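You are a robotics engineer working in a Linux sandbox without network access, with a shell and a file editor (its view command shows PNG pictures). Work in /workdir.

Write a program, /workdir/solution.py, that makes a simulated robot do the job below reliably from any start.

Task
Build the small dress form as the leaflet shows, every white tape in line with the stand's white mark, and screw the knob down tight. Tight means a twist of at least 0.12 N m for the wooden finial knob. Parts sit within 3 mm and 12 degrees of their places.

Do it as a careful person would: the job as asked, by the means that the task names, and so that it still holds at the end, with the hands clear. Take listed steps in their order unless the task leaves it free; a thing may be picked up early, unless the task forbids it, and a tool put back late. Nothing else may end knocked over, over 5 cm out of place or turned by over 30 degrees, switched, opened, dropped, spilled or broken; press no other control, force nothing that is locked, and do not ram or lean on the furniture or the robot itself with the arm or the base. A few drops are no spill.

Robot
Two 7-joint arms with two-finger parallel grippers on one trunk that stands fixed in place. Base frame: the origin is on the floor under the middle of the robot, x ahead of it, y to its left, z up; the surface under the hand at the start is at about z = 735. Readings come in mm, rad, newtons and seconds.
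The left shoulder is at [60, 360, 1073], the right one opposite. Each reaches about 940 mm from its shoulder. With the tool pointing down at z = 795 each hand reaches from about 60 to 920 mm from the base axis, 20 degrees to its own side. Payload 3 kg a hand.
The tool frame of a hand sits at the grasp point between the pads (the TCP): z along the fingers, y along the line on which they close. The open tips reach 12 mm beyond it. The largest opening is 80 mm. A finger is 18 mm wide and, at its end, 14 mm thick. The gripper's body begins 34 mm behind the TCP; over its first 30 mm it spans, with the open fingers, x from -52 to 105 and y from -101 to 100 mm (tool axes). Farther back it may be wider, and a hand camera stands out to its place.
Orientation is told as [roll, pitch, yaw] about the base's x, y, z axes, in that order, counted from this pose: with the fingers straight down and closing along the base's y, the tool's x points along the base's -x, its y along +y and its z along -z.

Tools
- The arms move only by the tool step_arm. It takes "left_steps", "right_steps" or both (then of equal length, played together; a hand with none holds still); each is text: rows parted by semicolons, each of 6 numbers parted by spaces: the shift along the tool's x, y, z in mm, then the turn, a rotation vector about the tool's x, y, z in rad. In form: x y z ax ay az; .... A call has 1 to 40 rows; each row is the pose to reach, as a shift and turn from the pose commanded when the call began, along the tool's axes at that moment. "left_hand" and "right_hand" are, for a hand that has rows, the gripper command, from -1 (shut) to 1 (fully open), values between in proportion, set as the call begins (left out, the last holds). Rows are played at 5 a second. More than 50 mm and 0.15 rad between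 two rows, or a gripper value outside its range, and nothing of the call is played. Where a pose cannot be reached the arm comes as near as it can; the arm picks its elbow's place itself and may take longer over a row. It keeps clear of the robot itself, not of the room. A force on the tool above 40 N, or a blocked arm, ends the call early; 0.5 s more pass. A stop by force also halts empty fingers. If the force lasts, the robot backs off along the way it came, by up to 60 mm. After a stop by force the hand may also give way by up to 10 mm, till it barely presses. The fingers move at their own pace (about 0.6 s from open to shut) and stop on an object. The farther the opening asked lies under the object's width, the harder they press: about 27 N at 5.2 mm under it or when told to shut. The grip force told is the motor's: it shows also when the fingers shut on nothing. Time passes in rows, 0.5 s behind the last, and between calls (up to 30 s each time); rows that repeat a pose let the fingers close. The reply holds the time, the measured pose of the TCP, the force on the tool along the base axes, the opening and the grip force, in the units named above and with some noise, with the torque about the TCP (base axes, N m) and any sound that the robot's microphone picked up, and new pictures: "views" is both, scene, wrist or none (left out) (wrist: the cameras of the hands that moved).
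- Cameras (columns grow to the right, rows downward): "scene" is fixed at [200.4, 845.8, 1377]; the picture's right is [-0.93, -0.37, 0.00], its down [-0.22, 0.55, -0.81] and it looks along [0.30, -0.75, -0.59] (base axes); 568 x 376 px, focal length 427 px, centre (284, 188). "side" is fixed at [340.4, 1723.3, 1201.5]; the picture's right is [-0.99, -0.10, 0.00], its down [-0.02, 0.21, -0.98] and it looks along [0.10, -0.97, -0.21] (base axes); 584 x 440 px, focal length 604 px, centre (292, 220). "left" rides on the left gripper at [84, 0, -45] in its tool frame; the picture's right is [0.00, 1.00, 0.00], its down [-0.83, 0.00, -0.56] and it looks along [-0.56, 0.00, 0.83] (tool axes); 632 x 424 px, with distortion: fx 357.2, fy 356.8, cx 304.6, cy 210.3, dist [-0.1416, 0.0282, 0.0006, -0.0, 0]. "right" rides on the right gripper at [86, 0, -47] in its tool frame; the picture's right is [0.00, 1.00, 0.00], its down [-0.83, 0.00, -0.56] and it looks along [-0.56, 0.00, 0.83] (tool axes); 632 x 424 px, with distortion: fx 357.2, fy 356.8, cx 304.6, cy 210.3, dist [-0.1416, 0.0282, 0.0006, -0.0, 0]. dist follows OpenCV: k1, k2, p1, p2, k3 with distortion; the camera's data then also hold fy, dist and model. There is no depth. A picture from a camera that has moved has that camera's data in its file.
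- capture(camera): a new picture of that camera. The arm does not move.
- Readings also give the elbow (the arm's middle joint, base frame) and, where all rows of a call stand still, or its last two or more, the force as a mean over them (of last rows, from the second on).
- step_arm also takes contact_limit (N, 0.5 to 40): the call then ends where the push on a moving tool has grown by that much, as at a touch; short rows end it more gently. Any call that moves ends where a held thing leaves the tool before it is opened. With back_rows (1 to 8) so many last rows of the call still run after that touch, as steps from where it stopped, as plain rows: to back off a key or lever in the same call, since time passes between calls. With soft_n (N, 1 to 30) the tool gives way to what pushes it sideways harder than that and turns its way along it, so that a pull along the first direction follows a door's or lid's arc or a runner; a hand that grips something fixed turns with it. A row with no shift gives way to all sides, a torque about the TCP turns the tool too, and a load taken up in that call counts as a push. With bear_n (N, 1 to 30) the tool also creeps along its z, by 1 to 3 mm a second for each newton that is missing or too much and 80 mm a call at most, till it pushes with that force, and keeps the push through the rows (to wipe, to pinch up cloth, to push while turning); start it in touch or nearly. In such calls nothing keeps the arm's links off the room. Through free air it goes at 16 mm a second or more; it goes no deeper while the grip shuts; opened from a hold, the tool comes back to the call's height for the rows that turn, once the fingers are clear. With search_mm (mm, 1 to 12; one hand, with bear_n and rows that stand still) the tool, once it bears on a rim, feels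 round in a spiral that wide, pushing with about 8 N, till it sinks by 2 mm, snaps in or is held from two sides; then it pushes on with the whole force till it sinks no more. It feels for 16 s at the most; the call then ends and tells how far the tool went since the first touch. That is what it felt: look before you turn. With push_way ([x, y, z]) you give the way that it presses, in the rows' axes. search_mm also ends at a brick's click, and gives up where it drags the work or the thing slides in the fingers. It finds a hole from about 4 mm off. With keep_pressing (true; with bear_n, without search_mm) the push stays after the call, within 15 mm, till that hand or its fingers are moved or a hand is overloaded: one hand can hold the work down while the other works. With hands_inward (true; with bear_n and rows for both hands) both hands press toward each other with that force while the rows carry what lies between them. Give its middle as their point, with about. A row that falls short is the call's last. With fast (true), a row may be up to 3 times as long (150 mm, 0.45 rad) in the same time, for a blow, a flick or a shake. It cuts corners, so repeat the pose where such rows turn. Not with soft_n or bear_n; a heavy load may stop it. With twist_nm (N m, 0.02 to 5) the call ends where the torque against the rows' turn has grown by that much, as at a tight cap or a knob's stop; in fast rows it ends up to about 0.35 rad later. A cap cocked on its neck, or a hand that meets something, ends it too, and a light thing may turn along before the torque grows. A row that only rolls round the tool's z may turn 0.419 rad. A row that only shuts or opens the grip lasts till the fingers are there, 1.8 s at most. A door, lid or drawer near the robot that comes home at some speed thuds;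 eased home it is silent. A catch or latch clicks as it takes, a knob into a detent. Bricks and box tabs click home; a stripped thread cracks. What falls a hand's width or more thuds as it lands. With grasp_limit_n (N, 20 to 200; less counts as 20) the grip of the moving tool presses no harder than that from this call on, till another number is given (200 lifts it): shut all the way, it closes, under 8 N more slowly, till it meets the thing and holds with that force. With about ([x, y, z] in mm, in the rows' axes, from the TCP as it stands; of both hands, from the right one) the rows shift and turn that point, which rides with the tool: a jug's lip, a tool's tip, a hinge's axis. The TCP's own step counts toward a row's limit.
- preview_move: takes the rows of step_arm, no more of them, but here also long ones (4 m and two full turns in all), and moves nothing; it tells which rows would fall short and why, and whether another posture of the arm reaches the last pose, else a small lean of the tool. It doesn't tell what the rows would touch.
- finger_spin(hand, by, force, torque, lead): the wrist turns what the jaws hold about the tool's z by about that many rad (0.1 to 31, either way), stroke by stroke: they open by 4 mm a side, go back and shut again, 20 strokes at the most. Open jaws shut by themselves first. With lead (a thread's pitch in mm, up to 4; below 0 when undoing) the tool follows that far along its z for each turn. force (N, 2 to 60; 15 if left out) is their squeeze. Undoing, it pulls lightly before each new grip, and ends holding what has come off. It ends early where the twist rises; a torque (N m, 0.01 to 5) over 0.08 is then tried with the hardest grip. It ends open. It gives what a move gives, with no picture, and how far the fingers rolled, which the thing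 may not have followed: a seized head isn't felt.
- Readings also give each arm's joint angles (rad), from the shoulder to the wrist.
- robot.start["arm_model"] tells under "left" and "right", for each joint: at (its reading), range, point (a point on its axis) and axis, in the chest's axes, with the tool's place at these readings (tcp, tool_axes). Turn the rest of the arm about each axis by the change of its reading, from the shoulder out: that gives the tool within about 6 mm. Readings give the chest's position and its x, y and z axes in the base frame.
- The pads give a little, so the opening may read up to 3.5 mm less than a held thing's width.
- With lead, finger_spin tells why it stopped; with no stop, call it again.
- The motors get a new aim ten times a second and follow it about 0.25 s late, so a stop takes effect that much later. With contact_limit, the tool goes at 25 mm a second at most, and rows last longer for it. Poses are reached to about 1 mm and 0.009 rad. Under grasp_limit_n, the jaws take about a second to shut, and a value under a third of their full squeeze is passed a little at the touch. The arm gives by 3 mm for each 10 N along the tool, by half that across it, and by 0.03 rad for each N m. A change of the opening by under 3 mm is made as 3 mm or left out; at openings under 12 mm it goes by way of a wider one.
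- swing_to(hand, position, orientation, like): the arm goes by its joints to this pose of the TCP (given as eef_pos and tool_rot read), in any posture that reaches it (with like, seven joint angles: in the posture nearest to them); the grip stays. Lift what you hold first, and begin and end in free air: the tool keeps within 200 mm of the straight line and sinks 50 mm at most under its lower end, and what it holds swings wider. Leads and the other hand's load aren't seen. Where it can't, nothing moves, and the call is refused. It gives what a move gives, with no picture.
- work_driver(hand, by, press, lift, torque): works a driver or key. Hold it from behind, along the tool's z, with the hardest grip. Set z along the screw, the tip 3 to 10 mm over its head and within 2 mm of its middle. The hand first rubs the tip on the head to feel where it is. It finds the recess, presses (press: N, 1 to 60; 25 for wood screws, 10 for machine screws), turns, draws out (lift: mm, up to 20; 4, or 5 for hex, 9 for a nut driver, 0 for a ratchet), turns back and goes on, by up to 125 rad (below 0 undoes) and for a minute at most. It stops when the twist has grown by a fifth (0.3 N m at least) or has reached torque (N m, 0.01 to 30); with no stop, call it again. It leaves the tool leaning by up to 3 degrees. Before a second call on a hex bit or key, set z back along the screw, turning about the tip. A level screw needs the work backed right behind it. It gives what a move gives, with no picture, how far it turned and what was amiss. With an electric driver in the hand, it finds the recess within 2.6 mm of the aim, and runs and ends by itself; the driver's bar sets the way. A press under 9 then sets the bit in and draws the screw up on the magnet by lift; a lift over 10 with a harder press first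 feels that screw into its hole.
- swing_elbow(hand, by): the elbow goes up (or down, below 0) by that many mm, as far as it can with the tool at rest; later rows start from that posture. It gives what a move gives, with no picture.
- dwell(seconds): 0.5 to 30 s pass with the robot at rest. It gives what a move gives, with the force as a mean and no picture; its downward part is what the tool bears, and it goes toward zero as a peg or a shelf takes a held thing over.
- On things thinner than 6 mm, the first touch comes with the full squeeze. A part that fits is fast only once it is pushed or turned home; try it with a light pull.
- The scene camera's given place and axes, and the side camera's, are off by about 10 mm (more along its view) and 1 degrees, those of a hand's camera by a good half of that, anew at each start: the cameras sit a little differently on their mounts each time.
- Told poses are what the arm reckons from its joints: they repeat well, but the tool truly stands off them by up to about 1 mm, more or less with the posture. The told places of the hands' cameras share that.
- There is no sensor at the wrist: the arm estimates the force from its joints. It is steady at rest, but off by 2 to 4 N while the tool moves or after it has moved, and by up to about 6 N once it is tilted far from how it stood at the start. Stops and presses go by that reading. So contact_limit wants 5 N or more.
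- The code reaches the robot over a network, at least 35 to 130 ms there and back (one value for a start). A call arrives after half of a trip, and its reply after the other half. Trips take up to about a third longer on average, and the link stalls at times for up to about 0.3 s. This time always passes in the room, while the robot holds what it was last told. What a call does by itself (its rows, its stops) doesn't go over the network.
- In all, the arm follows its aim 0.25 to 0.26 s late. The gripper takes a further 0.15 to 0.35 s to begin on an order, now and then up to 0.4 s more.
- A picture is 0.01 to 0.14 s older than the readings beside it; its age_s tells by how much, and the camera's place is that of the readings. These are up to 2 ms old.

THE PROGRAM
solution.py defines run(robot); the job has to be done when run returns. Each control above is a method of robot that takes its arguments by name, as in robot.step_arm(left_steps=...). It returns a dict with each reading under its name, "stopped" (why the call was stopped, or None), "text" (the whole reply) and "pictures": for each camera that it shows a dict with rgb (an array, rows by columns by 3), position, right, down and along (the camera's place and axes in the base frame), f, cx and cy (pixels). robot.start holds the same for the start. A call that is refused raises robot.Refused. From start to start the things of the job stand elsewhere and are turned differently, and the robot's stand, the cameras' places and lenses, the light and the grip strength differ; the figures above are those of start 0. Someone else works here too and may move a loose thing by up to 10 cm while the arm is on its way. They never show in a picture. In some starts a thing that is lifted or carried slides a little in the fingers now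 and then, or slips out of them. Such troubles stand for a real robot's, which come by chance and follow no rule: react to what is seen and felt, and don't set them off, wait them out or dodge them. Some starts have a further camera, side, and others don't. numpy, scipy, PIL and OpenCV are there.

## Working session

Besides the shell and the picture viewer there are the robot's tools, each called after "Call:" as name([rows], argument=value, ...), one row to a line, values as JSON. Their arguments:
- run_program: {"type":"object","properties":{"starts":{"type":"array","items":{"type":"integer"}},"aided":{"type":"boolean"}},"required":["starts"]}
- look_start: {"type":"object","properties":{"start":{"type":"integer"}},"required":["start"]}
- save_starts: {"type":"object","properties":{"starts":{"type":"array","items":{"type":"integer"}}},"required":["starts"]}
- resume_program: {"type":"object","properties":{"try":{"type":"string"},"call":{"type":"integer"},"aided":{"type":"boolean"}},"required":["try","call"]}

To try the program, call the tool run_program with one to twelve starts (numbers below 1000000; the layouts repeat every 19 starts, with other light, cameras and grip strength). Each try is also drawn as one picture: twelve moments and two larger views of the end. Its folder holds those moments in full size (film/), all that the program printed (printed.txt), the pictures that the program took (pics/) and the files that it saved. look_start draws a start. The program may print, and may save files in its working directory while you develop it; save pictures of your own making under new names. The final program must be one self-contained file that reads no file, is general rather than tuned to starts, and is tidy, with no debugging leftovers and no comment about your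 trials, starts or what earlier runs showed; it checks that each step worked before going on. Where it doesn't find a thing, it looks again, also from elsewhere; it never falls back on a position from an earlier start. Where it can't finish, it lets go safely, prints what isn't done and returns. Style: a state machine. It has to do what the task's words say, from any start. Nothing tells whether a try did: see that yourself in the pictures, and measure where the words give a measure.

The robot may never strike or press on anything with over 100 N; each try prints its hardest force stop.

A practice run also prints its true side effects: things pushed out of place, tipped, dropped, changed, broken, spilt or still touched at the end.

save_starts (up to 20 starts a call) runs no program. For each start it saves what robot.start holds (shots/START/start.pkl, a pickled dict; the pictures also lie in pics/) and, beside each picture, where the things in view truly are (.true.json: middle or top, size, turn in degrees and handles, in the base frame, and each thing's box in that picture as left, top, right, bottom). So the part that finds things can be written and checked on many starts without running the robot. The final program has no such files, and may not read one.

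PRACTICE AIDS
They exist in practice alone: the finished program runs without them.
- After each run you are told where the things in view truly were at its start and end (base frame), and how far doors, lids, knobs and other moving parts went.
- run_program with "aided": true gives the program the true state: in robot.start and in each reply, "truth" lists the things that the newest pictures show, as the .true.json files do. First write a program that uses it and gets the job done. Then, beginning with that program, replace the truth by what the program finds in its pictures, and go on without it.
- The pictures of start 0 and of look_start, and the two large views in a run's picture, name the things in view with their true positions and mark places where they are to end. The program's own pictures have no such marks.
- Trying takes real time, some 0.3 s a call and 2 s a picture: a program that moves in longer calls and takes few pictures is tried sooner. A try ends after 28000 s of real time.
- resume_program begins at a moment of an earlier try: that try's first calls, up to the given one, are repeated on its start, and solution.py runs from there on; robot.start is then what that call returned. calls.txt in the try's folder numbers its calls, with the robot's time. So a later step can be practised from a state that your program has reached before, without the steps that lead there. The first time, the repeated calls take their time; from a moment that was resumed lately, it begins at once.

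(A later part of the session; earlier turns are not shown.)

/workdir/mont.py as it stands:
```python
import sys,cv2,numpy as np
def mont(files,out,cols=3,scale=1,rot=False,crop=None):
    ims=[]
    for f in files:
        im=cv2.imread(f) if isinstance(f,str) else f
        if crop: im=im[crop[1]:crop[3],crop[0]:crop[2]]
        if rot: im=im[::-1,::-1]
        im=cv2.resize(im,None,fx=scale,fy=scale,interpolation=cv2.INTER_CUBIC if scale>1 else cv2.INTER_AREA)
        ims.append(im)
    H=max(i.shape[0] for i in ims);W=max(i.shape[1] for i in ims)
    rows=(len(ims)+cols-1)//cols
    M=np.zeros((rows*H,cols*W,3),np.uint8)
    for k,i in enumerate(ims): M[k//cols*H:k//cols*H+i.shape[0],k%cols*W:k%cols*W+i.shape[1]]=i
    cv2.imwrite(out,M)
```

Call:
run_program(starts=[1,3,4,5,6,7,8,9,10,11,13,14], aided=true)

```text
start 1: the program ran to its end; ended at 1050 s after 465 calls; force stops 0; side effects: none; picture: runs/023_start1/film.png
truly, at the start (base frame, mm): iron dress form stand middle [329.0, 39.0, 869.0], turned 179.0 degrees; turned column middle [369.0, 211.0, 761.0], turned -43.0 degrees; purple felt slice middle [454.0, 12.0, 751.0], turned 105.0 degrees; blue felt slice middle [455.0, 312.0, 751.0], turned 173.0 degrees; teal felt slice middle [471.0, -183.0, 751.0], turned 156.0 degrees; green felt slice middle [591.0, 48.0, 751.0], turned 84.0 degrees; yellow felt slice middle [395.0, -405.0, 750.0], turned 141.0 degrees; orange felt slice middle [566.0, 414.0, 751.0], turned 78.0 degrees; red felt slice middle [326.0, 461.0, 751.0], turned -136.0 degrees; pink felt slice middle [574.0, -53.0, 752.0], turned 40.0 degrees; cream felt neck middle [343.0, -326.0, 749.0], turned 173.0 degrees; brass neck cap middle [321.0, 357.0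, 746.0], turned 18.0 degrees; wooden finial knob middle [269.0, -295.0, 756.0], turned 30.0 degrees; dress form leaflet middle [794.0, 174.0, 868.0], turned -103.0 degrees; dress form project board middle [425.0, 40.0, 738.0], turned -90.0 degrees
truly, at the end (base frame, mm): iron dress form stand middle [330.0, 39.0, 869.0], turned 177.0 degrees; turned column middle [330.0, 40.0, 779.0], turned -36.0 degrees; purple felt slice middle [330.0, 38.0, 809.0], turned 176.0 degrees; blue felt slice middle [331.0, 38.0, 829.0], turned 177.0 degrees; teal felt slice middle [331.0, 38.0, 849.0], turned 178.0 degrees; green felt slice middle [331.0, 40.0, 869.0], turned 176.0 degrees; yellow felt slice middle [331.0, 42.0, 889.0], turned 177.0 degrees; orange felt slice middle [330.0, 44.0, 909.0], turned 177.0 degrees; red felt slice middle [330.0, 44.0, 929.0], turned 178.0 degrees; pink felt slice middle [330.0, 40.0, 950.0], turned 177.0 degrees; cream felt neck middle [330.0, 39.0, 969.0], turned -87.0 degrees; brass neck cap middle [330.0, 39.0, 982.0], turned -171.0 degrees; wooden finial knob middle [330.0, 39.0, 1003.0], turned -111.0 degrees
column: on the stand
purple slice: on the stand
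blue slice: on the stand
teal slice: on the stand
green slice: on the stand
yellow slice: on the stand
orange slice: the orange slice isn't where it was
orange slice: on the stand
red slice: on the stand
pink slice: on the stand
neck: on the stand
neck cap: on the stand
knob: on the stand
knob: tight
The dress form is built.

start 3: the program ran to its end; ended at 1066 s after 476 calls; force stops 0; side effects: none; picture: runs/023_start3/film.png
truly, at the start (base frame, mm): iron dress form stand middle [472.0, 73.0, 869.0], turned -166.0 degrees; turned column middle [403.0, 434.0, 761.0], turned -24.0 degrees; purple felt slice middle [274.0, -266.0, 751.0], turned 6.0 degrees; blue felt slice middle [523.0, 433.0, 751.0], turned 57.0 degrees; teal felt slice middle [391.0, -212.0, 751.0], turned 4.0 degrees; green felt slice middle [563.0, 282.0, 751.0], turned 27.0 degrees; yellow felt slice middle [381.0, -133.0, 751.0], turned 2.0 degrees; orange felt slice middle [302.0, 168.0, 751.0], turned -57.0 degrees; red felt slice middle [304.0, 360.0, 751.0], turned 157.0 degrees; pink felt slice middle [554.0, -121.0, 752.0], turned 22.0 degrees; cream felt neck middle [447.0, -433.0, 749.0], turned -68.0 degrees; brass neck cap middle [292.0, 54.0, 746.0], turned -155.0 degrees; wooden finial knob middle [348.0, 59.0, 756.0], turned -143.0 degrees; dress form leaflet middle [748.0, 162.0, 868.0], turned -93.0 degrees; dress form project board middle [423.0, 1.0, 738.0], turned -90.0 degrees
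truly, at the end (base frame, mm): iron dress form stand middle [473.0, 73.0, 869.0], turned -168.0 degrees; turned column middle [473.0, 72.0, 779.0], turned -99.0 degrees; purple felt slice middle [474.0, 72.0, 809.0], turned -168.0 degrees; blue felt slice middle [474.0, 71.0, 829.0], turned -167.0 degrees; teal felt slice middle [474.0, 72.0, 849.0], turned -168.0 degrees; green felt slice middle [473.0, 74.0, 869.0], turned -167.0 degrees; yellow felt slice middle [472.0, 76.0, 889.0], turned -169.0 degrees; orange felt slice middle [472.0, 78.0, 909.0], turned -168.0 degrees; red felt slice middle [472.0, 78.0, 929.0], turned -168.0 degrees; pink felt slice middle [472.0, 75.0, 950.0], turned -168.0 degrees; cream felt neck middle [473.0, 73.0, 969.0], turned 104.0 degrees; brass neck cap middle [473.0, 73.0, 982.0], turned 83.0 degrees; wooden finial knob middle [473.0, 73.0, 1003.0], turned -132.0 degrees
column: on the stand
purple slice: on the stand
blue slice: on the stand
teal slice: on the stand
green slice: the green slice isn't where it was
green slice: on the stand
yellow slice: on the stand
orange slice: on the stand
red slice: on the stand
pink slice: on the stand
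neck: on the stand
neck cap: on the stand
knob: on the stand
knob: tight
The dress form is built.

start 4: the simulator could not run this start; take another

start 5: the simulator could not run this start; take another

start 6: the program ran to its end; ended at 984 s after 443 calls; force stops 0; side effects: none; picture: runs/023_start6/film.png
truly, at the start (base frame, mm): iron dress form stand middle [573.0, -58.0, 869.0], turned -90.0 degrees; turned column middle [471.0, -125.0, 761.0], turned 36.0 degrees; purple felt slice middle [476.0, -413.0, 751.0], turned 171.0 degrees; blue felt slice middle [524.0, 364.0, 751.0], turned 15.0 degrees; teal felt slice middle [413.0, -45.0, 751.0], turned 172.0 degrees; green felt slice middle [633.0, 99.0, 751.0], turned 137.0 degrees; yellow felt slice middle [448.0, -506.0, 750.0], turned -131.0 degrees; orange felt slice middle [460.0, 108.0, 751.0], turned 36.0 degrees; red felt slice middle [402.0, 290.0, 751.0], turned -39.0 degrees; pink felt slice middle [622.0, -423.0, 752.0], turned -58.0 degrees; cream felt neck middle [362.0, -160.0, 749.0], turned 156.0 degrees; brass neck cap middle [574.0, -160.0, 746.0], turned 55.0 degrees; wooden finial knob middle [377.0, -372.0, 756.0], turned 8.0 degrees; dress form project board middle [528.0, -58.0, 738.0], turned -90.0 degrees; dress form leaflet middle [868.0, 93.0, 868.0], turned -83.0 degrees
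truly, at the end (base frame, mm): iron dress form stand middle [573.0, -59.0, 869.0], turned -90.0 degrees; turned column middle [574.0, -59.0, 779.0], turned 62.0 degrees; purple felt slice middle [575.0, -59.0, 809.0], turned -90.0 degrees; blue felt slice middle [575.0, -58.0, 829.0], turned -90.0 degrees; teal felt slice middle [574.0, -58.0, 849.0], turned -90.0 degrees; green felt slice middle [573.0, -58.0, 869.0], turned -90.0 degrees; yellow felt slice middle [570.0, -59.0, 889.0], turned -90.0 degrees; orange felt slice middle [569.0, -58.0, 909.0], turned -90.0 degrees; red felt slice middle [569.0, -58.0, 929.0], turned -90.0 degrees; pink felt slice middle [572.0, -58.0, 950.0], turned -91.0 degrees; cream felt neck middle [574.0, -58.0, 969.0], turned 81.0 degrees; brass neck cap middle [573.0, -59.0, 982.0], turned 109.0 degrees; wooden finial knob middle [574.0, -59.0, 1003.0], turned -35.0 degrees
column: on the stand
purple slice: on the stand
blue slice: the blue slice isn't where it was
blue slice: on the stand
teal slice: on the stand
green slice: on the stand
yellow slice: on the stand
orange slice: on the stand
red slice: on the stand
pink slice: on the stand
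neck: on the stand
neck cap: on the stand
knob: on the stand
knob: tight
The dress form is built.

start 7: the simulator could not run this start; take another

start 8: the program ran to its end; ended at 1017 s after 450 calls; force stops 0; side effects: none; picture: runs/023_start8/film.png
truly, at the start (base frame, mm): iron dress form stand middle [464.0, -77.0, 869.0], turned -25.0 degrees; turned column middle [328.0, -163.0, 761.0], turned 102.0 degrees; purple felt slice middle [371.0, -358.0, 751.0], turned -152.0 degrees; blue felt slice middle [505.0, 296.0, 751.0], turned 15.0 degrees; teal felt slice middle [263.0, -210.0, 751.0], turned 96.0 degrees; green felt slice middle [492.0, 54.0, 751.0], turned 156.0 degrees; yellow felt slice middle [452.0, -499.0, 751.0], turned -3.0 degrees; orange felt slice middle [279.0, 74.0, 751.0], turned -46.0 degrees; red felt slice middle [295.0, 240.0, 751.0], turned -33.0 degrees; pink felt slice middle [563.0, -419.0, 752.0], turned 72.0 degrees; cream felt neck middle [579.0, -555.0, 749.0], turned 148.0 degrees; brass neck cap middle [445.0, -239.0, 746.0], turned 27.0 degrees; wooden finial knob middle [425.0, -182.0, 756.0], turned 32.0 degrees; dress form project board middle [436.0, -125.0, 738.0], turned -90.0 degrees; dress form leaflet middle [785.0, -12.0, 868.0], turned -88.0 degrees
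truly, at the end (base frame, mm): iron dress form stand middle [463.0, -76.0, 869.0], turned -27.0 degrees; turned column middle [463.0, -76.0, 779.0], turned 1.0 degrees; purple felt slice middle [463.0, -75.0, 809.0], turned -26.0 degrees; blue felt slice middle [464.0, -75.0, 829.0], turned -25.0 degrees; teal felt slice middle [463.0, -75.0, 849.0], turned -27.0 degrees; green felt slice middle [463.0, -77.0, 869.0], turned -27.0 degrees; yellow felt slice middle [462.0, -80.0, 889.0], turned -27.0 degrees; orange felt slice middle [461.0, -81.0, 909.0], turned -27.0 degrees; red felt slice middle [461.0, -81.0, 929.0], turned -27.0 degrees; pink felt slice middle [463.0, -78.0, 950.0], turned -27.0 degrees; cream felt neck middle [463.0, -76.0, 969.0], turned -148.0 degrees; brass neck cap middle [463.0, -76.0, 982.0], turned 137.0 degrees; wooden finial knob middle [463.0, -76.0, 1003.0], turned 87.0 degrees; folded pink t-shirt middle [547.0, 695.0, 766.0], turned -89.0 degrees
column: on the stand
purple slice: there is no room to take it
purple slice: on the stand
blue slice: on the stand
teal slice: on the stand
green slice: on the stand
yellow slice: on the stand
orange slice: on the stand
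red slice: on the stand
pink slice: on the stand
neck: on the stand
neck cap: on the stand
knob: there is no room to take it
knob: on the stand
knob: tight
The dress form is built.

start 9: the program ran to its end; ended at 677 s after 255 calls; force stops 0; side effects: none; picture: runs/023_start9/film.png
truly, at the start (base frame, mm): iron dress form stand middle [470.0, 40.0, 869.0], turned -90.0 degrees; turned column middle [304.0, -15.0, 761.0], turned -158.0 degrees; purple felt slice middle [475.0, -188.0, 751.0], turned 64.0 degrees; blue felt slice middle [472.0, 401.0, 751.0], turned -74.0 degrees; teal felt slice middle [337.0, -323.0, 751.0], turned -33.0 degrees; green felt slice middle [543.0, 172.0, 751.0], turned -125.0 degrees; yellow felt slice middle [283.0, -224.0, 751.0], turned -134.0 degrees; orange felt slice middle [306.0, 258.0, 751.0], turned 84.0 degrees; red felt slice middle [303.0, 406.0, 751.0], turned -21.0 degrees; pink felt slice middle [595.0, -173.0, 752.0], turned -33.0 degrees; cream felt neck middle [299.0, 56.0, 749.0], turned -134.0 degrees; brass neck cap middle [388.0, 204.0, 746.0], turned 77.0 degrees; wooden finial knob middle [283.0, 109.0, 756.0], turned 127.0 degrees; dress form leaflet middle [723.0, 137.0, 868.0], turned -90.0 degrees; dress form project board middle [425.0, 40.0, 738.0], turned -90.0 degrees
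truly, at the end (base frame, mm): iron dress form stand middle [470.0, 40.0, 869.0], turned -90.0 degrees; turned column middle [304.0, -15.0, 761.0], turned -158.0 degrees; purple felt slice middle [475.0, -188.0, 751.0], turned 64.0 degrees; blue felt slice middle [472.0, 401.0, 751.0], turned -74.0 degrees; teal felt slice middle [551.0, -318.0, 751.0], turned -100.0 degrees; green felt slice middle [371.0, -123.0, 751.0], turned -166.0 degrees; yellow felt slice middle [483.0, 243.0, 751.0], turned 100.0 degrees; orange felt slice middle [306.0, 258.0, 751.0], turned 84.0 degrees; red felt slice middle [425.0, -319.0, 751.0], turned -100.0 degrees; pink felt slice middle [595.0, -173.0, 752.0], turned -33.0 degrees; cream felt neck middle [299.0, 56.0, 749.0], turned -134.0 degrees; brass neck cap middle [388.0, 204.0, 746.0], turned 77.0 degrees; wooden finial knob middle [283.0, 109.0, 756.0], turned 127.0 degrees
column: the teal slice isn't where it was
column: can't tell how it sits in the fingers
column: can't tell how it sits in the fingers
column: the red slice isn't where it was
column: the left arm didn't get where it should: stopped (left hand): the held thing left the tool; the commanded pose is now the measured one
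column: the red slice is not in the fingers
column: the red slice isn't where it was
Not done, as the red slice isn't where it was. Not in place: column, purple slice, blue slice, teal slice, green slice, yellow slice, orange slice, red slice, pink slice, neck, neck cap, knob

start 10: the program ran to its end; ended at 1098 s after 490 calls; force stops 0; side effects: none; picture: runs/023_start10/film.png
truly, at the start (base frame, mm): iron dress form stand middle [578.0, -181.0, 869.0], turned 167.0 degrees; turned column middle [415.0, -301.0, 761.0], turned 51.0 degrees; purple felt slice middle [536.0, -653.0, 751.0], turned 175.0 degrees; blue felt slice middle [411.0, -200.0, 751.0], turned -76.0 degrees; teal felt slice middle [488.0, -374.0, 751.0], turned -9.0 degrees; green felt slice middle [727.0, -172.0, 751.0], turned -113.0 degrees; yellow felt slice middle [424.0, -736.0, 751.0], turned 157.0 degrees; orange felt slice middle [622.0, 92.0, 751.0], turned 171.0 degrees; red felt slice middle [485.0, 111.0, 751.0], turned 119.0 degrees; pink felt slice middle [739.0, -547.0, 752.0], turned -148.0 degrees; cream felt neck middle [606.0, -750.0, 749.0], turned -126.0 degrees; brass neck cap middle [447.0, -90.0, 746.0], turned -49.0 degrees; wooden finial knob middle [486.0, -32.0, 756.0], turned -78.0 degrees; dress form project board middle [573.0, -315.0, 738.0], turned -90.0 degrees
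truly, at the end (base frame, mm): iron dress form stand middle [578.0, -179.0, 869.0], turned 165.0 degrees; turned column middle [578.0, -180.0, 779.0], turned 41.0 degrees; purple felt slice middle [577.0, -181.0, 809.0], turned 166.0 degrees; blue felt slice middle [578.0, -181.0, 829.0], turned 166.0 degrees; teal felt slice middle [577.0, -181.0, 849.0], turned 165.0 degrees; green felt slice middle [578.0, -179.0, 869.0], turned 166.0 degrees; yellow felt slice middle [579.0, -176.0, 889.0], turned 166.0 degrees; orange felt slice middle [579.0, -175.0, 909.0], turned 166.0 degrees; red felt slice middle [579.0, -174.0, 929.0], turned 166.0 degrees; pink felt slice middle [578.0, -178.0, 950.0], turned 166.0 degrees; cream felt neck middle [578.0, -179.0, 969.0], turned 51.0 degrees; brass neck cap middle [578.0, -179.0, 982.0], turned 34.0 degrees; wooden finial knob middle [578.0, -179.0, 1003.0], turned -126.0 degrees; folded pink t-shirt middle [697.0, 496.0, 766.0], turned -89.0 degrees
column: can't tell how it sits in the fingers
column: the right arm didn't get where it should: stopped (right hand): the held thing left the tool; the commanded pose is now the measured one
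column: the green slice is not in the fingers
column: on the stand
purple slice: on the stand
blue slice: on the stand
teal slice: on the stand
green slice: on the stand
yellow slice: on the stand
orange slice: on the stand
red slice: on the stand
pink slice: on the stand
neck: on the stand
neck cap: on the stand
knob: on the stand
knob: tight
The dress form is built.

start 11: the program ran to its end; ended at 883 s after 378 calls; force stops 0; side effects: none; picture: runs/023_start11/film.png
truly, at the start (base frame, mm): iron dress form stand middle [503.0, -22.0, 869.0], turned 114.0 degrees; turned column middle [316.0, 175.0, 761.0], turned -61.0 degrees; purple felt slice middle [443.0, -285.0, 751.0], turned -88.0 degrees; blue felt slice middle [554.0, 390.0, 751.0], turned 5.0 degrees; teal felt slice middle [370.0, 57.0, 751.0], turned 110.0 degrees; green felt slice middle [561.0, 207.0, 751.0], turned -60.0 degrees; yellow felt slice middle [330.0, -368.0, 751.0], turned 5.0 degrees; orange felt slice middle [430.0, 151.0, 751.0], turned -166.0 degrees; red felt slice middle [407.0, 306.0, 751.0], turned 172.0 degrees; pink felt slice middle [656.0, -85.0, 752.0], turned 147.0 degrees; cream felt neck middle [287.0, -134.0, 746.0], turned -104.0 degrees; brass neck cap middle [504.0, 290.0, 746.0], turned -120.0 degrees; wooden finial knob middle [515.0, -188.0, 756.0], turned -52.0 degrees; dress form leaflet middle [844.0, 204.0, 868.0], turned -82.0 degrees; dress form project board middle [480.0, -33.0, 738.0], turned -91.0 degrees
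truly, at the end (base frame, mm): iron dress form stand middle [504.0, -22.0, 869.0], turned 113.0 degrees; turned column middle [505.0, -21.0, 779.0], turned -5.0 degrees; purple felt slice middle [503.0, -22.0, 809.0], turned 115.0 degrees; blue felt slice middle [503.0, -22.0, 829.0], turned 114.0 degrees; teal felt slice middle [504.0, -21.0, 849.0], turned 113.0 degrees; green felt slice middle [505.0, -21.0, 869.0], turned 113.0 degrees; yellow felt slice middle [508.0, -20.0, 889.0], turned 113.0 degrees; orange felt slice middle [509.0, -20.0, 909.0], turned 113.0 degrees; red felt slice middle [509.0, -19.0, 929.0], turned 114.0 degrees; pink felt slice middle [506.0, -21.0, 950.0], turned 112.0 degrees; cream felt neck middle [504.0, -21.0, 969.0], turned -89.0 degrees; brass neck cap middle [504.0, -21.0, 982.0], turned -39.0 degrees; wooden finial knob middle [504.0, -22.0, 1003.0], turned -72.0 degrees
column: on the stand
purple slice: on the stand
blue slice: on the stand
teal slice: on the stand
green slice: on the stand
yellow slice: on the stand
orange slice: on the stand
red slice: on the stand
pink slice: on the stand
neck: on the stand
neck cap: on the stand
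knob: on the stand
knob: tight
The dress form is built.

start 13: the program ran to its end; ended at 1070 s after 448 calls; force stops 0; side effects: none; picture: runs/023_start13/film.png
truly, at the start (base frame, mm): iron dress form stand middle [504.0, -40.0, 869.0], turned -141.0 degrees; turned column middle [364.0, 126.0, 761.0], turned 77.0 degrees; purple felt slice middle [324.0, -349.0, 751.0], turned -54.0 degrees; blue felt slice middle [483.0, 357.0, 751.0], turned -148.0 degrees; teal felt slice middle [383.0, -250.0, 751.0], turned -173.0 degrees; green felt slice middle [607.0, 226.0, 751.0], turned 145.0 degrees; yellow felt slice middle [410.0, -483.0, 751.0], turned 138.0 degrees; orange felt slice middle [338.0, 349.0, 751.0], turned -122.0 degrees; red felt slice middle [325.0, 35.0, 751.0], turned 5.0 degrees; pink felt slice middle [650.0, -336.0, 752.0], turned 65.0 degrees; cream felt neck middle [500.0, -228.0, 749.0], turned -105.0 degrees; brass neck cap middle [570.0, 333.0, 746.0], turned 0.0 degrees; wooden finial knob middle [399.0, 193.0, 756.0], turned -128.0 degrees; dress form leaflet middle [793.0, 136.0, 868.0], turned -84.0 degrees; dress form project board middle [475.0, -60.0, 738.0], turned -90.0 degrees
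truly, at the end (base frame, mm): iron dress form stand middle [504.0, -39.0, 869.0], turned -141.0 degrees; turned column middle [505.0, -38.0, 779.0], turned 91.0 degrees; purple felt slice middle [506.0, -40.0, 809.0], turned -140.0 degrees; blue felt slice middle [506.0, -40.0, 829.0], turned -141.0 degrees; teal felt slice middle [506.0, -39.0, 849.0], turned -141.0 degrees; green felt slice middle [505.0, -38.0, 869.0], turned -140.0 degrees; yellow felt slice middle [502.0, -36.0, 889.0], turned -140.0 degrees; orange felt slice middle [501.0, -35.0, 909.0], turned -141.0 degrees; red felt slice middle [501.0, -35.0, 929.0], turned -140.0 degrees; pink felt slice middle [503.0, -38.0, 950.0], turned -141.0 degrees; cream felt neck middle [504.0, -39.0, 969.0], turned -145.0 degrees; brass neck cap middle [505.0, -39.0, 982.0], turned -65.0 degrees; wooden finial knob middle [504.0, -39.0, 1003.0], turned -106.0 degrees
column: the green slice isn't where it was
column: on the stand
purple slice: on the stand
blue slice: on the stand
teal slice: on the stand
green slice: on the stand
yellow slice: on the stand
orange slice: on the stand
red slice: on the stand
pink slice: on the stand
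neck: on the stand
neck cap: on the stand
knob: on the stand
knob: tight
The dress form is built.

start 14: the program ran to its end; ended at 605 s after 233 calls; force stops 0; side effects: none; picture: runs/023_start14/film.png
truly, at the start (base frame, mm): iron dress form stand middle [572.0, -145.0, 869.0], turned 93.0 degrees; turned column middle [360.0, 32.0, 761.0], turned -106.0 degrees; purple felt slice middle [426.0, -264.0, 751.0], turned 170.0 degrees; blue felt slice middle [629.0, 393.0, 751.0], turned 33.0 degrees; teal felt slice middle [419.0, -160.0, 751.0], turned 159.0 degrees; green felt slice middle [667.0, 44.0, 751.0], turned -166.0 degrees; yellow felt slice middle [634.0, -395.0, 751.0], turned 127.0 degrees; orange felt slice middle [499.0, -23.0, 751.0], turned -116.0 degrees; red felt slice middle [545.0, 256.0, 751.0], turned 130.0 degrees; pink felt slice middle [712.0, -168.0, 751.0], turned 127.0 degrees; cream felt neck middle [546.0, 85.0, 749.0], turned 17.0 degrees; brass neck cap middle [440.0, 213.0, 746.0], turned 6.0 degrees; wooden finial knob middle [391.0, 209.0, 756.0], turned 140.0 degrees; dress form project board middle [525.0, -10.0, 738.0], turned -90.0 degrees; dress form leaflet middle [844.0, 113.0, 868.0], turned -88.0 degrees
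truly, at the end (base frame, mm): iron dress form stand middle [572.0, -145.0, 869.0], turned 93.0 degrees; turned column middle [360.0, 32.0, 761.0], turned -106.0 degrees; purple felt slice middle [426.0, -264.0, 751.0], turned 170.0 degrees; blue felt slice middle [629.0, 393.0, 751.0], turned 33.0 degrees; teal felt slice middle [419.0, -160.0, 751.0], turned 159.0 degrees; green felt slice middle [455.0, 370.0, 751.0], turned 97.0 degrees; yellow felt slice middle [634.0, -395.0, 751.0], turned 127.0 degrees; orange felt slice middle [499.0, -23.0, 751.0], turned -115.0 degrees; red felt slice middle [545.0, 256.0, 751.0], turned 130.0 degrees; pink felt slice middle [476.0, -401.0, 752.0], turned -107.0 degrees; cream felt neck middle [546.0, 85.0, 749.0], turned 18.0 degrees; brass neck cap middle [440.0, 213.0, 746.0], turned 6.0 degrees; wooden finial knob middle [391.0, 209.0, 756.0], turned 140.0 degrees
column: can't tell how it sits in the fingers
column: the right arm didn't get where it should: stopped (right hand): the held thing left the tool; the commanded pose is now the measured one
column: the pink slice is not in the fingers
column: the column isn't between the fingers
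column: the column isn't between the fingers
column: the column isn't where it was
column: the column isn't between the fingers
Not done, as the column isn't between the fingers. Not in place: column, purple slice, blue slice, teal slice, green slice, yellow slice, orange slice, red slice, pink slice, neck, neck cap, knob
```

```bash
cd /workdir; ls runs | grep 023; grep -v -E ' swing | (LOOK_ROUND|TAKE_STOCK|PLAN_NEXT|APPROACH|GRASP)$' runs/023_start9/log.txt | grep -v -E '^ *[0-9]+ +[0-9]+ +[0-9]+   [a-z]' | cut -c1-230
```

```text
023_start1
023_start10
023_start11
023_start13
023_start14
023_start3
023_start4
023_start5
023_start6
023_start7
023_start8
023_start9
 22   38   28 CALIBRATE
 36   62  111 left [-5.9 -2.6 6.4 11.2 -2.2 -10.0]
 49   92  197 right [-1.6 5.1 9.8 -3.2 -6.0 28.1]
 49   92  221 stand stand [469.5 40.2 750.2] yaw -90 tilt 0 s0.76 ERR [-0.5 0.2] 0.2 T0
 49   92  222 seat column [-0.1 0.0 4.3 -0.0 -0.1 -0.1] merit 0.01 k049_column.jpg
 50  122  292 plan right teal slice False 60.80 [336.5 -322.3 754.6 -0.0 -16.0 148.0]
 53  129  296 seen teal slice [335.7 -322.7 751.0] yaw -33 tilt 0 s0.81 ERR [-1.3 0.3 -0.0] -0.1 T0 merit 0.81 k053_tealslice.jpg
 56  133  299 between 0.74 [-0.4 -0.0 -0.2 0.0 -0.1 -0.2] k056_tealslice.jpg
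 57  136  301 width 36.10 [1.2 -1.6 1.4]
 58  138  303 SET_ASIDE
 59  138  305 held teal slice [336.1 -321.6 1084.6] yaw -32 tilt 1 s0.88 ERR [-0.9 0.4 -0.4] 0.8 T1 slid [-0.1 -0.8 -0.6 -0.9 -0.0 -0.7] 35.50 k059_tealslice.jpg
 62  146  313    ! step_arm stopped in row 11 (right hand): the force on the tool changed by as much as was asked; the commanded pose now lies on the row's line, as far along as the tool got []
 65  150  318 seen teal slice [550.1 -317.4 751.0] yaw -99 tilt 0 s0.00 ERR [-0.9 0.6 0.0] 0.9 T0 merit 0.00 k065_tealslice.jpg
 65  150  318 RECOVER
 87  185  350 stand stand [469.7 40.2 750.2] yaw -90 tilt 0 s0.78 ERR [-0.3 0.2] 0.4 T0
 87  185  350 seat column [-0.0 -0.0 0.6 0.0 -0.1 -0.1] merit 0.01 k087_column.jpg
 87  185  360 plan left green slice False 72.30 [542.4 172.1 754.5 -0.0 -0.0 -5.7]
 90  202  372 seen green slice [543.9 172.1 749.6] yaw -125 tilt 1 s0.89 ERR [0.9 0.1 -1.4] -0.0 T0 merit 0.89 k090_greenslice.jpg
 93  205  375 between 0.83 [-1.0 -0.8 -0.1 -0.1 0.1 -1.0] k093_greenslice.jpg
 94  208  378 width 46.30 [1.3 -0.8 0.3]
 95  210  380 SET_ASIDE
 96  210  382 held green slice [535.0 173.0 1086.7] yaw -124 tilt 5 s0.42 ERR [-5.0 -0.0 1.7] 11.9 T2 slid [10.8 0.3 -1.8 -1.0 3.7 0.1] 44.20 k096_greenslice.jpg
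 96  210  382 RECOVER
116  244  429 stand stand [469.6 40.3 750.1] yaw -90 tilt 0 s0.79 ERR [-0.4 0.3] 0.4 T0
117  253  455 SET_ASIDE
118  253 1556 held green slice [450.1 490.3 1135.8] yaw 151 tilt 8 s0.43 ERR [0.1 5.3 0.8] 12.8 T2 slid [12.5 0.3 -1.5 0.4 7.3 -0.1] 44.00 k118_greenslice.jpg
118  253 1556 RECOVER
138  289 1598 stand stand [469.5 40.2 750.3] yaw -90 tilt 0 s0.79 ERR [-0.5 0.2] 0.5 T0
138  289 1605 SET_ASIDE
139  289 1613 held green slice [449.9 490.6 1136.3] yaw 151 tilt 8 s0.48 ERR [0.9 5.6 1.3] 13.1 T2 slid [12.5 0.2 -1.9 0.6 7.4 -0.2] 44.00 k139_greenslice.jpg
142  308 1623    ! step_arm stopped in row 11 (left hand): the force on the tool changed by as much as was asked; the commanded pose now lies on the row's line, as far along as the tool got []
145  313 1628 seen green slice [370.4 -123.6 751.0] yaw -166 tilt 0 s0.95 ERR [-0.6 -0.6 -0.0] 0.1 T0 merit 0.95 k145_greenslice.jpg
146  318 1637 plan left red slice False 77.60 [303.1 406.4 754.5 0.0 28.0 9.4]
149  330 1644 seen red slice [307.9 402.6 751.0] yaw 10 tilt 0 s0.15 ERR [2.9 17.6 0.0] 30.9 T0 merit 0.14 k149_redslice.jpg
149  330 1644 RECOVER
171  372 1679 stand stand [469.5 40.5 750.2] yaw -90 tilt 0 s0.80 ERR [-0.5 0.5] 0.4 T0
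171  372 1679 seat column [-0.1 -0.0 0.9 0.1 -0.1 -0.1] merit 0.01 k171_column.jpg
171  372 1693 plan left yellow slice False 60.30 [282.3 -223.9 754.5 0.0 14.0 46.0]
174  396 1706 seen yellow slice [282.2 -224.7 751.1] yaw -134 tilt 0 s0.95 ERR [-0.8 -0.7 0.1] 0.4 T0 merit 0.95 k174_yellowslice.jpg
177  400 1710 between 0.94 [0.4 0.5 -0.5 0.3 -0.5 -0.7] k177_yellowslice.jpg
178  403 1713 width 36.40 [1.3 -0.3 1.3]
179  406 1716 SET_ASIDE
180  406 1718 held yellow slice [282.7 -224.2 1083.3] yaw -134 tilt 1 s0.73 ERR [-0.3 0.8 -1.7] 0.2 T1 slid [-2.1 0.4 2.0 -0.6 -0.4 0.8] 36.40 k180_yellowslice.jpg
183  422 1738    ! step_arm stopped in row 11 (left hand): the force on the tool changed by as much as was asked; the commanded pose now lies on the row's line, as far along as the tool got []
186  428 1755 seen yellow slice [482.5 242.3 751.0] yaw 100 tilt 0 s1.00 ERR [-0.5 -0.7 0.0] 0.0 T0 merit 1.00 k186_yellowslice.jpg
187  439 1784 plan left red slice False 65.10 [319.7 344.7 754.5 0.0 28.0 -21.7]
190  481 2122 seen red slice [308.6 348.5 751.1] yaw -22 tilt 0 s0.90 ERR [0.6 -0.5 0.1] -0.0 T0 merit 0.90 k190_redslice.jpg
193  543 2145 between 0.92 [0.7 -0.1 -0.4 0.8 0.5 -0.1] k193_redslice.jpg
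194  547 2152 width 39.80 [-0.4 -1.8 1.7]
195  550 2156 SET_ASIDE
196  550 2158 held red slice [306.1 347.1 1083.9] yaw -19 tilt 5 s0.75 ERR [-0.9 1.1 0.9] 2.3 T0 slid [2.2 -0.2 -0.3 0.3 4.6 -3.0] 39.60 k196_redslice.jpg
197  554 2162    ! swing_to stopped (left hand): the held thing left the tool; the commanded pose is now the measured one ['heard: thud']
197  554 2162 RECOVER
217  591 2197 stand stand [469.6 40.3 750.1] yaw -90 tilt 0 s0.76 ERR [-0.4 0.3] 0.3 T0
217  591 2204 SET_ASIDE
217  591 2204 RECOVER
237  632 2237 stand stand [469.6 40.2 750.1] yaw -90 tilt 0 s0.78 ERR [-0.4 0.2] 0.3 T0
237  632 2237 seat column [-0.1 -0.0 1.9 0.0 -0.1 -0.2] merit 0.01 k237_column.jpg
238  641 2252 plan right red slice False 65.10 [303.1 -256.4 754.5 0.0 -16.0 -161.1]
241  650 2258 seen red slice [302.9 -257.1 751.1] yaw 18 tilt 0 s0.89 ERR [-0.1 -0.1 0.1] 0.5 T0 merit 0.89 k241_redslice.jpg
244  654 2262 between 0.83 [-0.2 -0.1 -0.2 0.1 0.2 0.3] k244_redslice.jpg
245  658 2267 width 40.70 [0.6 -0.1 1.3]
246  660 2270 SET_ASIDE
247  660 2272 held red slice [301.9 -258.6 1084.0] yaw 17 tilt 1 s0.82 ERR [-0.1 0.4 -0.0] -2.2 T0 slid [0.3 0.5 0.0 1.1 0.2 1.0] 40.60 k247_redslice.jpg
250  669 2284    ! step_arm stopped in row 11 (right hand): the force on the tool changed by as much as was asked; the commanded pose now lies on the row's line, as far along as the tool got []
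253  674 2289 seen red slice [423.5 -317.9 751.0] yaw -101 tilt 0 s0.00 ERR [-1.5 1.1 0.0] -0.8 T0 merit 0.00 k253_redslice.jpg
253  674 2289 GIVE_UP
255  677 2291 end
```

```bash
cd /workdir; grep -v -E ' swing | (LOOK_ROUND|TAKE_STOCK|PLAN_NEXT|APPROACH|GRASP)$' runs/023_start14/log.txt | grep -v -E '^ *[0-9]+ +[0-9]+ +[0-9]+   [a-bd-z]' | cut -c1-230
```

```text
 21   37   32 CALIBRATE
 36   63   99 left [1.8 -5.2 13.1 -5.5 -20.3 8.3]
 49   93  162 right [5.6 1.9 -1.5 7.1 27.1 -3.5]
 49   93  187 stand stand [571.7 -145.0 749.9] yaw 92 tilt 0 s0.78 ERR [-0.3 -0.0] -0.6 T0
 49   93  188 seat column [0.0 0.0 3.6 -0.1 0.1 -0.0] merit 0.00 k049_column.jpg
 49   93  273   column [359.6 31.9 761.0] yaw -36 tilt 0 s0.96 ERR [-0.4 -0.1 -0.0]  T0
 50  124  298 plan left green slice False 53.80 [654.9 41.2 754.4 0.0 -0.0 14.0]
 53  132  303 seen green slice [665.9 44.6 750.9] yaw -164 tilt 0 s0.88 ERR [-1.1 0.6 -0.1] 2.3 T0 merit 0.88 k053_greenslice.jpg
 56  135  305 between 0.92 [-0.6 0.1 0.2 0.0 -0.3 -0.9] k056_greenslice.jpg
 57  138  308 width 32.00 [1.0 0.6 -0.3]
 58  141  311 SET_ASIDE
 59  141  312 held green slice [666.7 43.8 1086.9] yaw -163 tilt 0 s0.79 ERR [0.7 0.8 -1.1] 3.5 T2 slid [-0.4 -1.0 -0.3 0.1 0.6 0.7] 32.00 k059_greenslice.jpg
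 62  150  323    ! step_arm stopped in row 11 (left hand): the force on the tool changed by as much as was asked; the commanded pose now lies on the row's line, as far along as the tool got []
 65  155  327 seen green slice [454.4 370.6 751.0] yaw 97 tilt 0 s0.93 ERR [-0.6 0.6 -0.0] -0.2 T0 merit 0.93 k065_greenslice.jpg
 66  157  329 plan right pink slice False 69.58 [711.8 -168.5 754.4 -11.6 29.0 -88.1]
 69  165  335 seen pink slice [712.8 -167.9 752.0] yaw 127 tilt 9 s0.97 ERR [0.8 0.1 1.0] 0.8 T9 merit 0.97 k069_pinkslice.jpg
 72  168  337 between 0.89 [-0.6 0.0 0.3 0.1 0.4 -0.0] k072_pinkslice.jpg
 73  172  340 width 33.20 [-0.3 -0.3 0.7]
 74  175  343 SET_ASIDE
 75  175  344 held pink slice [713.1 -173.6 1085.9] yaw 126 tilt 12 s0.34 ERR [-1.9 2.4 4.9] 19.4 T13 slid [-3.8 0.1 -6.2 -1.1 -9.4 0.8] 33.60 k075_pinkslice.jpg
 75  175  344 RECOVER
 96  210  393    ! swing_to stopped (right hand): the held thing left the tool; the commanded pose is now the measured one ['heard: thud, thud']
 96  210  393 RECOVER
117  242  423 stand stand [571.6 -145.3 749.9] yaw 93 tilt 0 s0.83 ERR [-0.4 -0.3] -0.4 T0
117  242  434   column [358.6 31.5 757.7] yaw -1 tilt 0 s0.99 ERR [-1.4 -0.5 -3.3]  T0
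117  242  434 SET_ASIDE
117  242  434 RECOVER
137  284  469 stand stand [571.8 -145.2 749.8] yaw 92 tilt 0 s0.83 ERR [-0.2 -0.2] -0.5 T0
137  284  469 seat column [0.0 0.0 3.2 -0.1 0.1 -0.0] merit 0.01 k137_column.jpg
137  284 1590   column [359.0 31.8 758.5] yaw -1 tilt 1 s0.94 ERR [-1.0 -0.2 -2.5]  T0
138  285 1599 plan left column True 46.00 [359.0 31.9 769.5 -0.5 0.0 -1.0]
141  301 1607 seen column [359.1 32.4 761.0] yaw 41 tilt 0 s0.85 ERR [-0.9 0.4 -0.0]  T0 merit 0.85 k141_column.jpg
144  306 1611 between 0.00 [0.2 -0.3 0.1 0.1 -0.0 0.0] k144_column.jpg
144  306 1611 RECOVER
166  351 1645 stand stand [571.8 -145.1 750.0] yaw 93 tilt 0 s0.82 ERR [-0.2 -0.1] -0.5 T0
166  351 1645 seat column [0.0 0.0 3.3 -0.1 0.1 -0.0] merit 0.00 k166_column.jpg
166  351 1655   column [358.9 32.1 761.0] yaw -17 tilt 0 s0.98 ERR [-1.1 0.1 -0.0]  T0
167  365 1670 plan left column True 46.00 [358.9 32.1 772.0 -0.0 -0.0 -46.6]
170  378 1678 seen column [359.2 32.6 761.0] yaw -60 tilt 0 s0.83 ERR [-0.8 0.6 -0.0]  T0 merit 0.83 k170_column.jpg
173  383 1682 between 0.00 [-0.2 0.3 0.1 0.1 -0.1 0.2] k173_column.jpg
173  383 1682 RECOVER
196  427 1719 stand stand [571.6 -145.3 749.9] yaw 92 tilt 0 s0.83 ERR [-0.4 -0.3] -0.6 T0
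196  427 1719 seat column [0.0 0.0 3.5 -0.0 0.0 -0.0] merit 0.01 k196_column.jpg
196  427 1729   column [359.3 31.8 761.0] yaw 10 tilt 0 s0.94 ERR [-0.7 -0.2 -0.0]  T0
197  441 1740 plan left column True 46.00 [359.3 31.8 772.0 -0.0 -0.0 39.8]
200  452 1748 seen column [359.2 31.7 761.0] yaw -5 tilt 0 s0.70 ERR [-0.8 -0.3 -0.0]  T0 merit 0.44 k200_column.jpg
200  452 1748 RECOVER
222  572 2178 stand stand [571.9 -145.3 749.9] yaw 92 tilt 0 s0.80 ERR [-0.1 -0.3] -0.5 T0
222  572 2178 seat column [0.0 0.0 3.0 -0.0 0.1 -0.0] merit 0.00 k222_column.jpg
222  572 2187   column [358.5 31.7 758.0] yaw -10 tilt 0 s0.96 ERR [-1.5 -0.3 -3.0]  T0
224  584 2198 plan left column True 46.00 [358.5 31.8 769.0 -0.1 -0.4 -70.5]
227  594 2204 seen column [359.5 32.5 761.0] yaw -37 tilt 0 s0.81 ERR [-0.5 0.5 -0.0]  T0 merit 0.81 k227_column.jpg
230  599 2208 between 0.00 [-0.3 0.1 0.1 0.1 -0.1 0.2] k230_column.jpg
230  599 2208 GIVE_UP
233  605 2212 end
```

```bash
cd /workdir; F() { grep -v -E ' swing [0-9]| (LOOK_ROUND|TAKE_STOCK|PLAN_NEXT|APPROACH|GRASP)$' runs/$1/log.txt | grep -v -E '^ *[0-9]+ +[0-9]+ +[0-9]+   [a-z]' | cut -c1-230; }; F 023_start10 | sed -n 6,28p; echo; F 023_start8 | sed -n 4,7p;  grep -n -B14 -A22 RECOVER runs/023_start8/log.txt | grep -v swing | cut -c1-170 | head -60; free -m; python - <<'E'
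import cv2
from mont import mont
import numpy as np
fs=['023_start14/k144_column.jpg','023_start14/k200_column.jpg','023_start14/k075_pinkslice.jpg','023_start9/k096_greenslice.jpg']
ims=[cv2.resize(cv2.imread('runs/'+f),None,fx=.6,fy=.6,interpolation=cv2.INTER_AREA) for f in fs]
cv2.imwrite('tmp/m.png',np.vstack([np.hstack(ims[:2]),np.hstack(ims[2:])]))
E
```

```text
 51  119  305 plan right green slice False 62.65 [726.5 -172.8 754.5 0.0 28.0 -82.6]
 54  132  312 seen green slice [724.0 -171.6 750.9] yaw -114 tilt 0 s0.92 ERR [-3.0 0.4 -0.1] -0.5 T0 merit 0.92 k054_greenslice.jpg
 57  135  316 between 0.72 [-0.6 0.3 0.5 -0.2 -0.4 -0.7] k057_greenslice.jpg
 58  138  318 width 38.20 [-1.8 -0.9 2.7]
 59  140  321 SET_ASIDE
 60  140  322 held green slice [722.2 -171.1 1083.0] yaw -112 tilt 3 s0.41 ERR [-1.8 0.9 -1.0] -2.2 T0 slid [0.3 -0.5 0.0 -1.7 -0.2 -1.3] 38.20 k060_greenslice.jpg
 60  140  322 RECOVER
 63  148  329    ! swing_to stopped (right hand): the held thing left the tool; the commanded pose is now the measured one ['heard: thud']
 63  148  329 RECOVER
 84  179  355 stand stand [576.8 -182.2 749.9] yaw 167 tilt 0 s0.90 ERR [-1.2 -1.2] -0.1 T0
 86  190  368 SET_ASIDE
 86  190  368 RECOVER
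108  224  404 stand stand [576.8 -182.5 750.0] yaw 167 tilt 0 s0.91 ERR [-1.2 -1.5] -0.2 T0
108  224  404 seat column [0.0 -0.0 1.9 0.0 0.1 0.0] merit 0.01 k108_column.jpg
110  235  423 plan left column True 46.00 [413.8 -303.1 772.0 0.0 -0.0 -74.5]
113  244  429 seen column [414.4 -301.6 761.0] yaw 62 tilt 0 s0.87 ERR [-0.6 -0.6 0.0]  T0 merit 0.87 k113_column.jpg
116  248  433 between 0.92 [0.2 -0.2 -0.5 -0.1 0.5 -0.1] k116_column.jpg
117  251  436 width 33.00 [0.2 0.1 -0.3]
118  253  440 ALIGN
121  255  445 held column [576.6 -184.0 1035.3] yaw 70 tilt 1 s0.99 ERR [-0.4 -1.0 0.3]  T0 slid [-0.2 0.8 -0.2 -0.2 0.6 -0.0] 33.00 k121_column.jpg
121  255  445 stand stand [577.2 -181.7 750.0] yaw 167 tilt 0 s0.85 ERR [-0.8 -0.7] -0.1 T0 mark 0.73 k121_stand.jpg
121  255  445 miss [0.5 2.4 -18.3 -0.4 -0.3 -0.0]
121  255  445 THREAD

 49   88  220 stand stand [464.9 -78.6 749.8] yaw -25 tilt 0 s0.62 ERR [0.9 -1.6] -0.1 T0
 49   88  221 seat column [-0.0 -0.0 -4.1 -0.0 -0.0 0.1] merit 0.00 k049_column.jpg
 51  119  295 plan left green slice False 53.80 [491.7 55.3 754.4 0.0 0.0 155.4]
 54  124  298 seen green slice [490.8 54.3 751.0] yaw 154 tilt 0 s0.95 ERR [-1.2 0.3 0.0] -1.6 T0 merit 0.95 k054_greenslice.jpg
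64- 74  166  345 width 33.70 [0.4 1.5 0.2]
65- 75  168  349 ALIGN
67- 78  173  356 held column [464.6 -78.6 1035.4] yaw -110 tilt 0 s0.76 ERR [0.6 0.4 0.4]  T0 slid [0.5 -0.1 -0.4 0.2 -0.1 0.0] 33.70 k078_column.jpg
68- 78  173  356 stand stand [464.1 -76.3 750.0] yaw -25 tilt 0 s0.89 ERR [0.1 0.7] -0.1 T0 mark 0.77 k078_stand.jpg
69- 78  173  356 miss [-0.5 2.3 -18.4 -0.0 -0.1 0.2]
70- 78  173  356 THREAD
71- 80  176  360 thread False [-0.3 0.3 -0.1 -0.3 -0.3 0.3] [-0.9 1.6 0.7]
72- 81  176  360 still column [464.1 -76.3 997.0] yaw -109 tilt 0 s0.98 ERR [0.1 0.7 1.0]  T0 [-0.3 0.2 -0.2 0.2 0.1 0.0] depth 19.98 k081_column.jpg
73- 82  178  362    ! step_arm None ['heard: thud']
74- 83  179  363 INSPECT
76- 85  182  365 seat column [-0.3 0.0 1.1 -0.4 -0.1 0.0] merit 0.80 k085_column.jpg
77- 85  182  365 PLAN_NEXT
78: 85  182  366 RECOVER
79- 87  185  367 LOOK_ROUND
91-106  212  396 TAKE_STOCK
92-106  212  397 stand stand [464.9 -78.7 750.0] yaw -25 tilt 0 s0.74 ERR [0.9 -1.7] -0.2 T0
93-106  212  397 seat purple slice [0.0 0.0 -0.4 -0.0 0.0 1.4] merit 0.01 k106_purpleslice.jpg
94-106  212  407   knob [460.5 -77.4 756.5] yaw 9 tilt 0 s0.38 ERR [35.5 104.6 0.5]  T0
95-106  212  407   purple slice [371.4 -359.5 751.0] yaw -152 tilt 0 s0.89 ERR [0.4 -1.5 0.0] 0.1 T0
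96-106  212  407   neck cap [445.2 -240.4 745.6] yaw -36 tilt 4 s0.00 ERR [0.2 -1.4 -0.4]  T0
97-106  212  407   blue slice [504.8 297.2 751.0] yaw 15 tilt 0 s0.78 ERR [-0.2 1.2 -0.0] 0.1 T0
98-106  212  407   pink slice [563.3 -421.8 752.0] yaw 72 tilt 0 s0.99 ERR [0.3 -2.8 0.0] -0.3 T0
99-106  212  407   green slice [460.0 114.4 750.9] yaw -77 tilt 0 s0.81 ERR [0.0 1.4 -0.1] 0.2 T0
100-106  212  407   neck [578.9 -557.3 749.0] yaw 10 tilt 0 s0.88 ERR [-0.1 -2.3 0.0]  T0
--
287-275  644 2245 between 0.88 [-0.4 0.1 0.8 -0.1 0.4 -0.3] k275_neckcap.jpg
288-276  648 2248 width 31.30 [-2.3 0.8 3.0]
289-277  650 2251 ALIGN
291-280  655 2258 held neck cap [464.6 -79.7 1020.3] yaw 81 tilt 0 s0.87 ERR [0.6 -0.7 1.3]  T3 slid [0.9 -0.2 0.4 -0.0 -0.4 -0.0] 31.30 k280_neckcap.jpg
292-280  655 2258 stand stand [464.7 -78.4 750.1] yaw -25 tilt 0 s0.80 ERR [0.7 -1.4] 0.2 T0 mark 0.77 k280_stand.jpg
293-280  655 2258 miss [0.2 1.3 -17.8 -0.3 0.1 -0.2]
294-280  655 2258 THREAD
295-282  660 2266 thread False [0.2 0.0 0.1 0.2 0.1 -0.1] [-1.9 0.5 2.2]
296-283  660 2267 still neck cap [465.0 -78.6 988.9] yaw 80 tilt 0 s0.82 ERR [0.0 -0.6 0.9]  T3 [0.2 -0.1 -0.4 -0.1 -0.0 -0.0] depth 13.58 k283_neckcap.jpg
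297-285  664 2273 INSPECT
299-287  667 2276 seat neck cap [0.2 -0.3 1.6 0.3 -0.0 0.2] merit 0.62 k287_neckcap.jpg
300-287  667 2276 PLAN_NEXT
301:287  667 2276 RECOVER
302-289  671 2278 LOOK_ROUND
314-308  704 2312 TAKE_STOCK
315-308  704 2313 stand stand [465.1 -78.5 750.0] yaw -25 tilt 0 s0.75 ERR [1.1 -1.5] 0.1 T0
316-308  704 2313 seat knob [-0.0 -0.1 2.5 0.1 -0.0 -0.3] merit 0.03 k308_knob.jpg
317-308  704 2314   knob [425.7 -184.0 756.5] yaw 10 tilt 0 s0.93 ERR [0.7 -2.0 0.5]  T0
320-310  708 2317 PLAN_NEXT
321-310  708 2317 plan right knob True 38.80 [425.7 -184.0 760.0 0.0 0.0 69.9]
322-310  708 2317 APPROACH
               total        used        free      shared  buff/cache   available
Mem:            3984         368        3010          13         832        3616
Swap:              0           0           0
```

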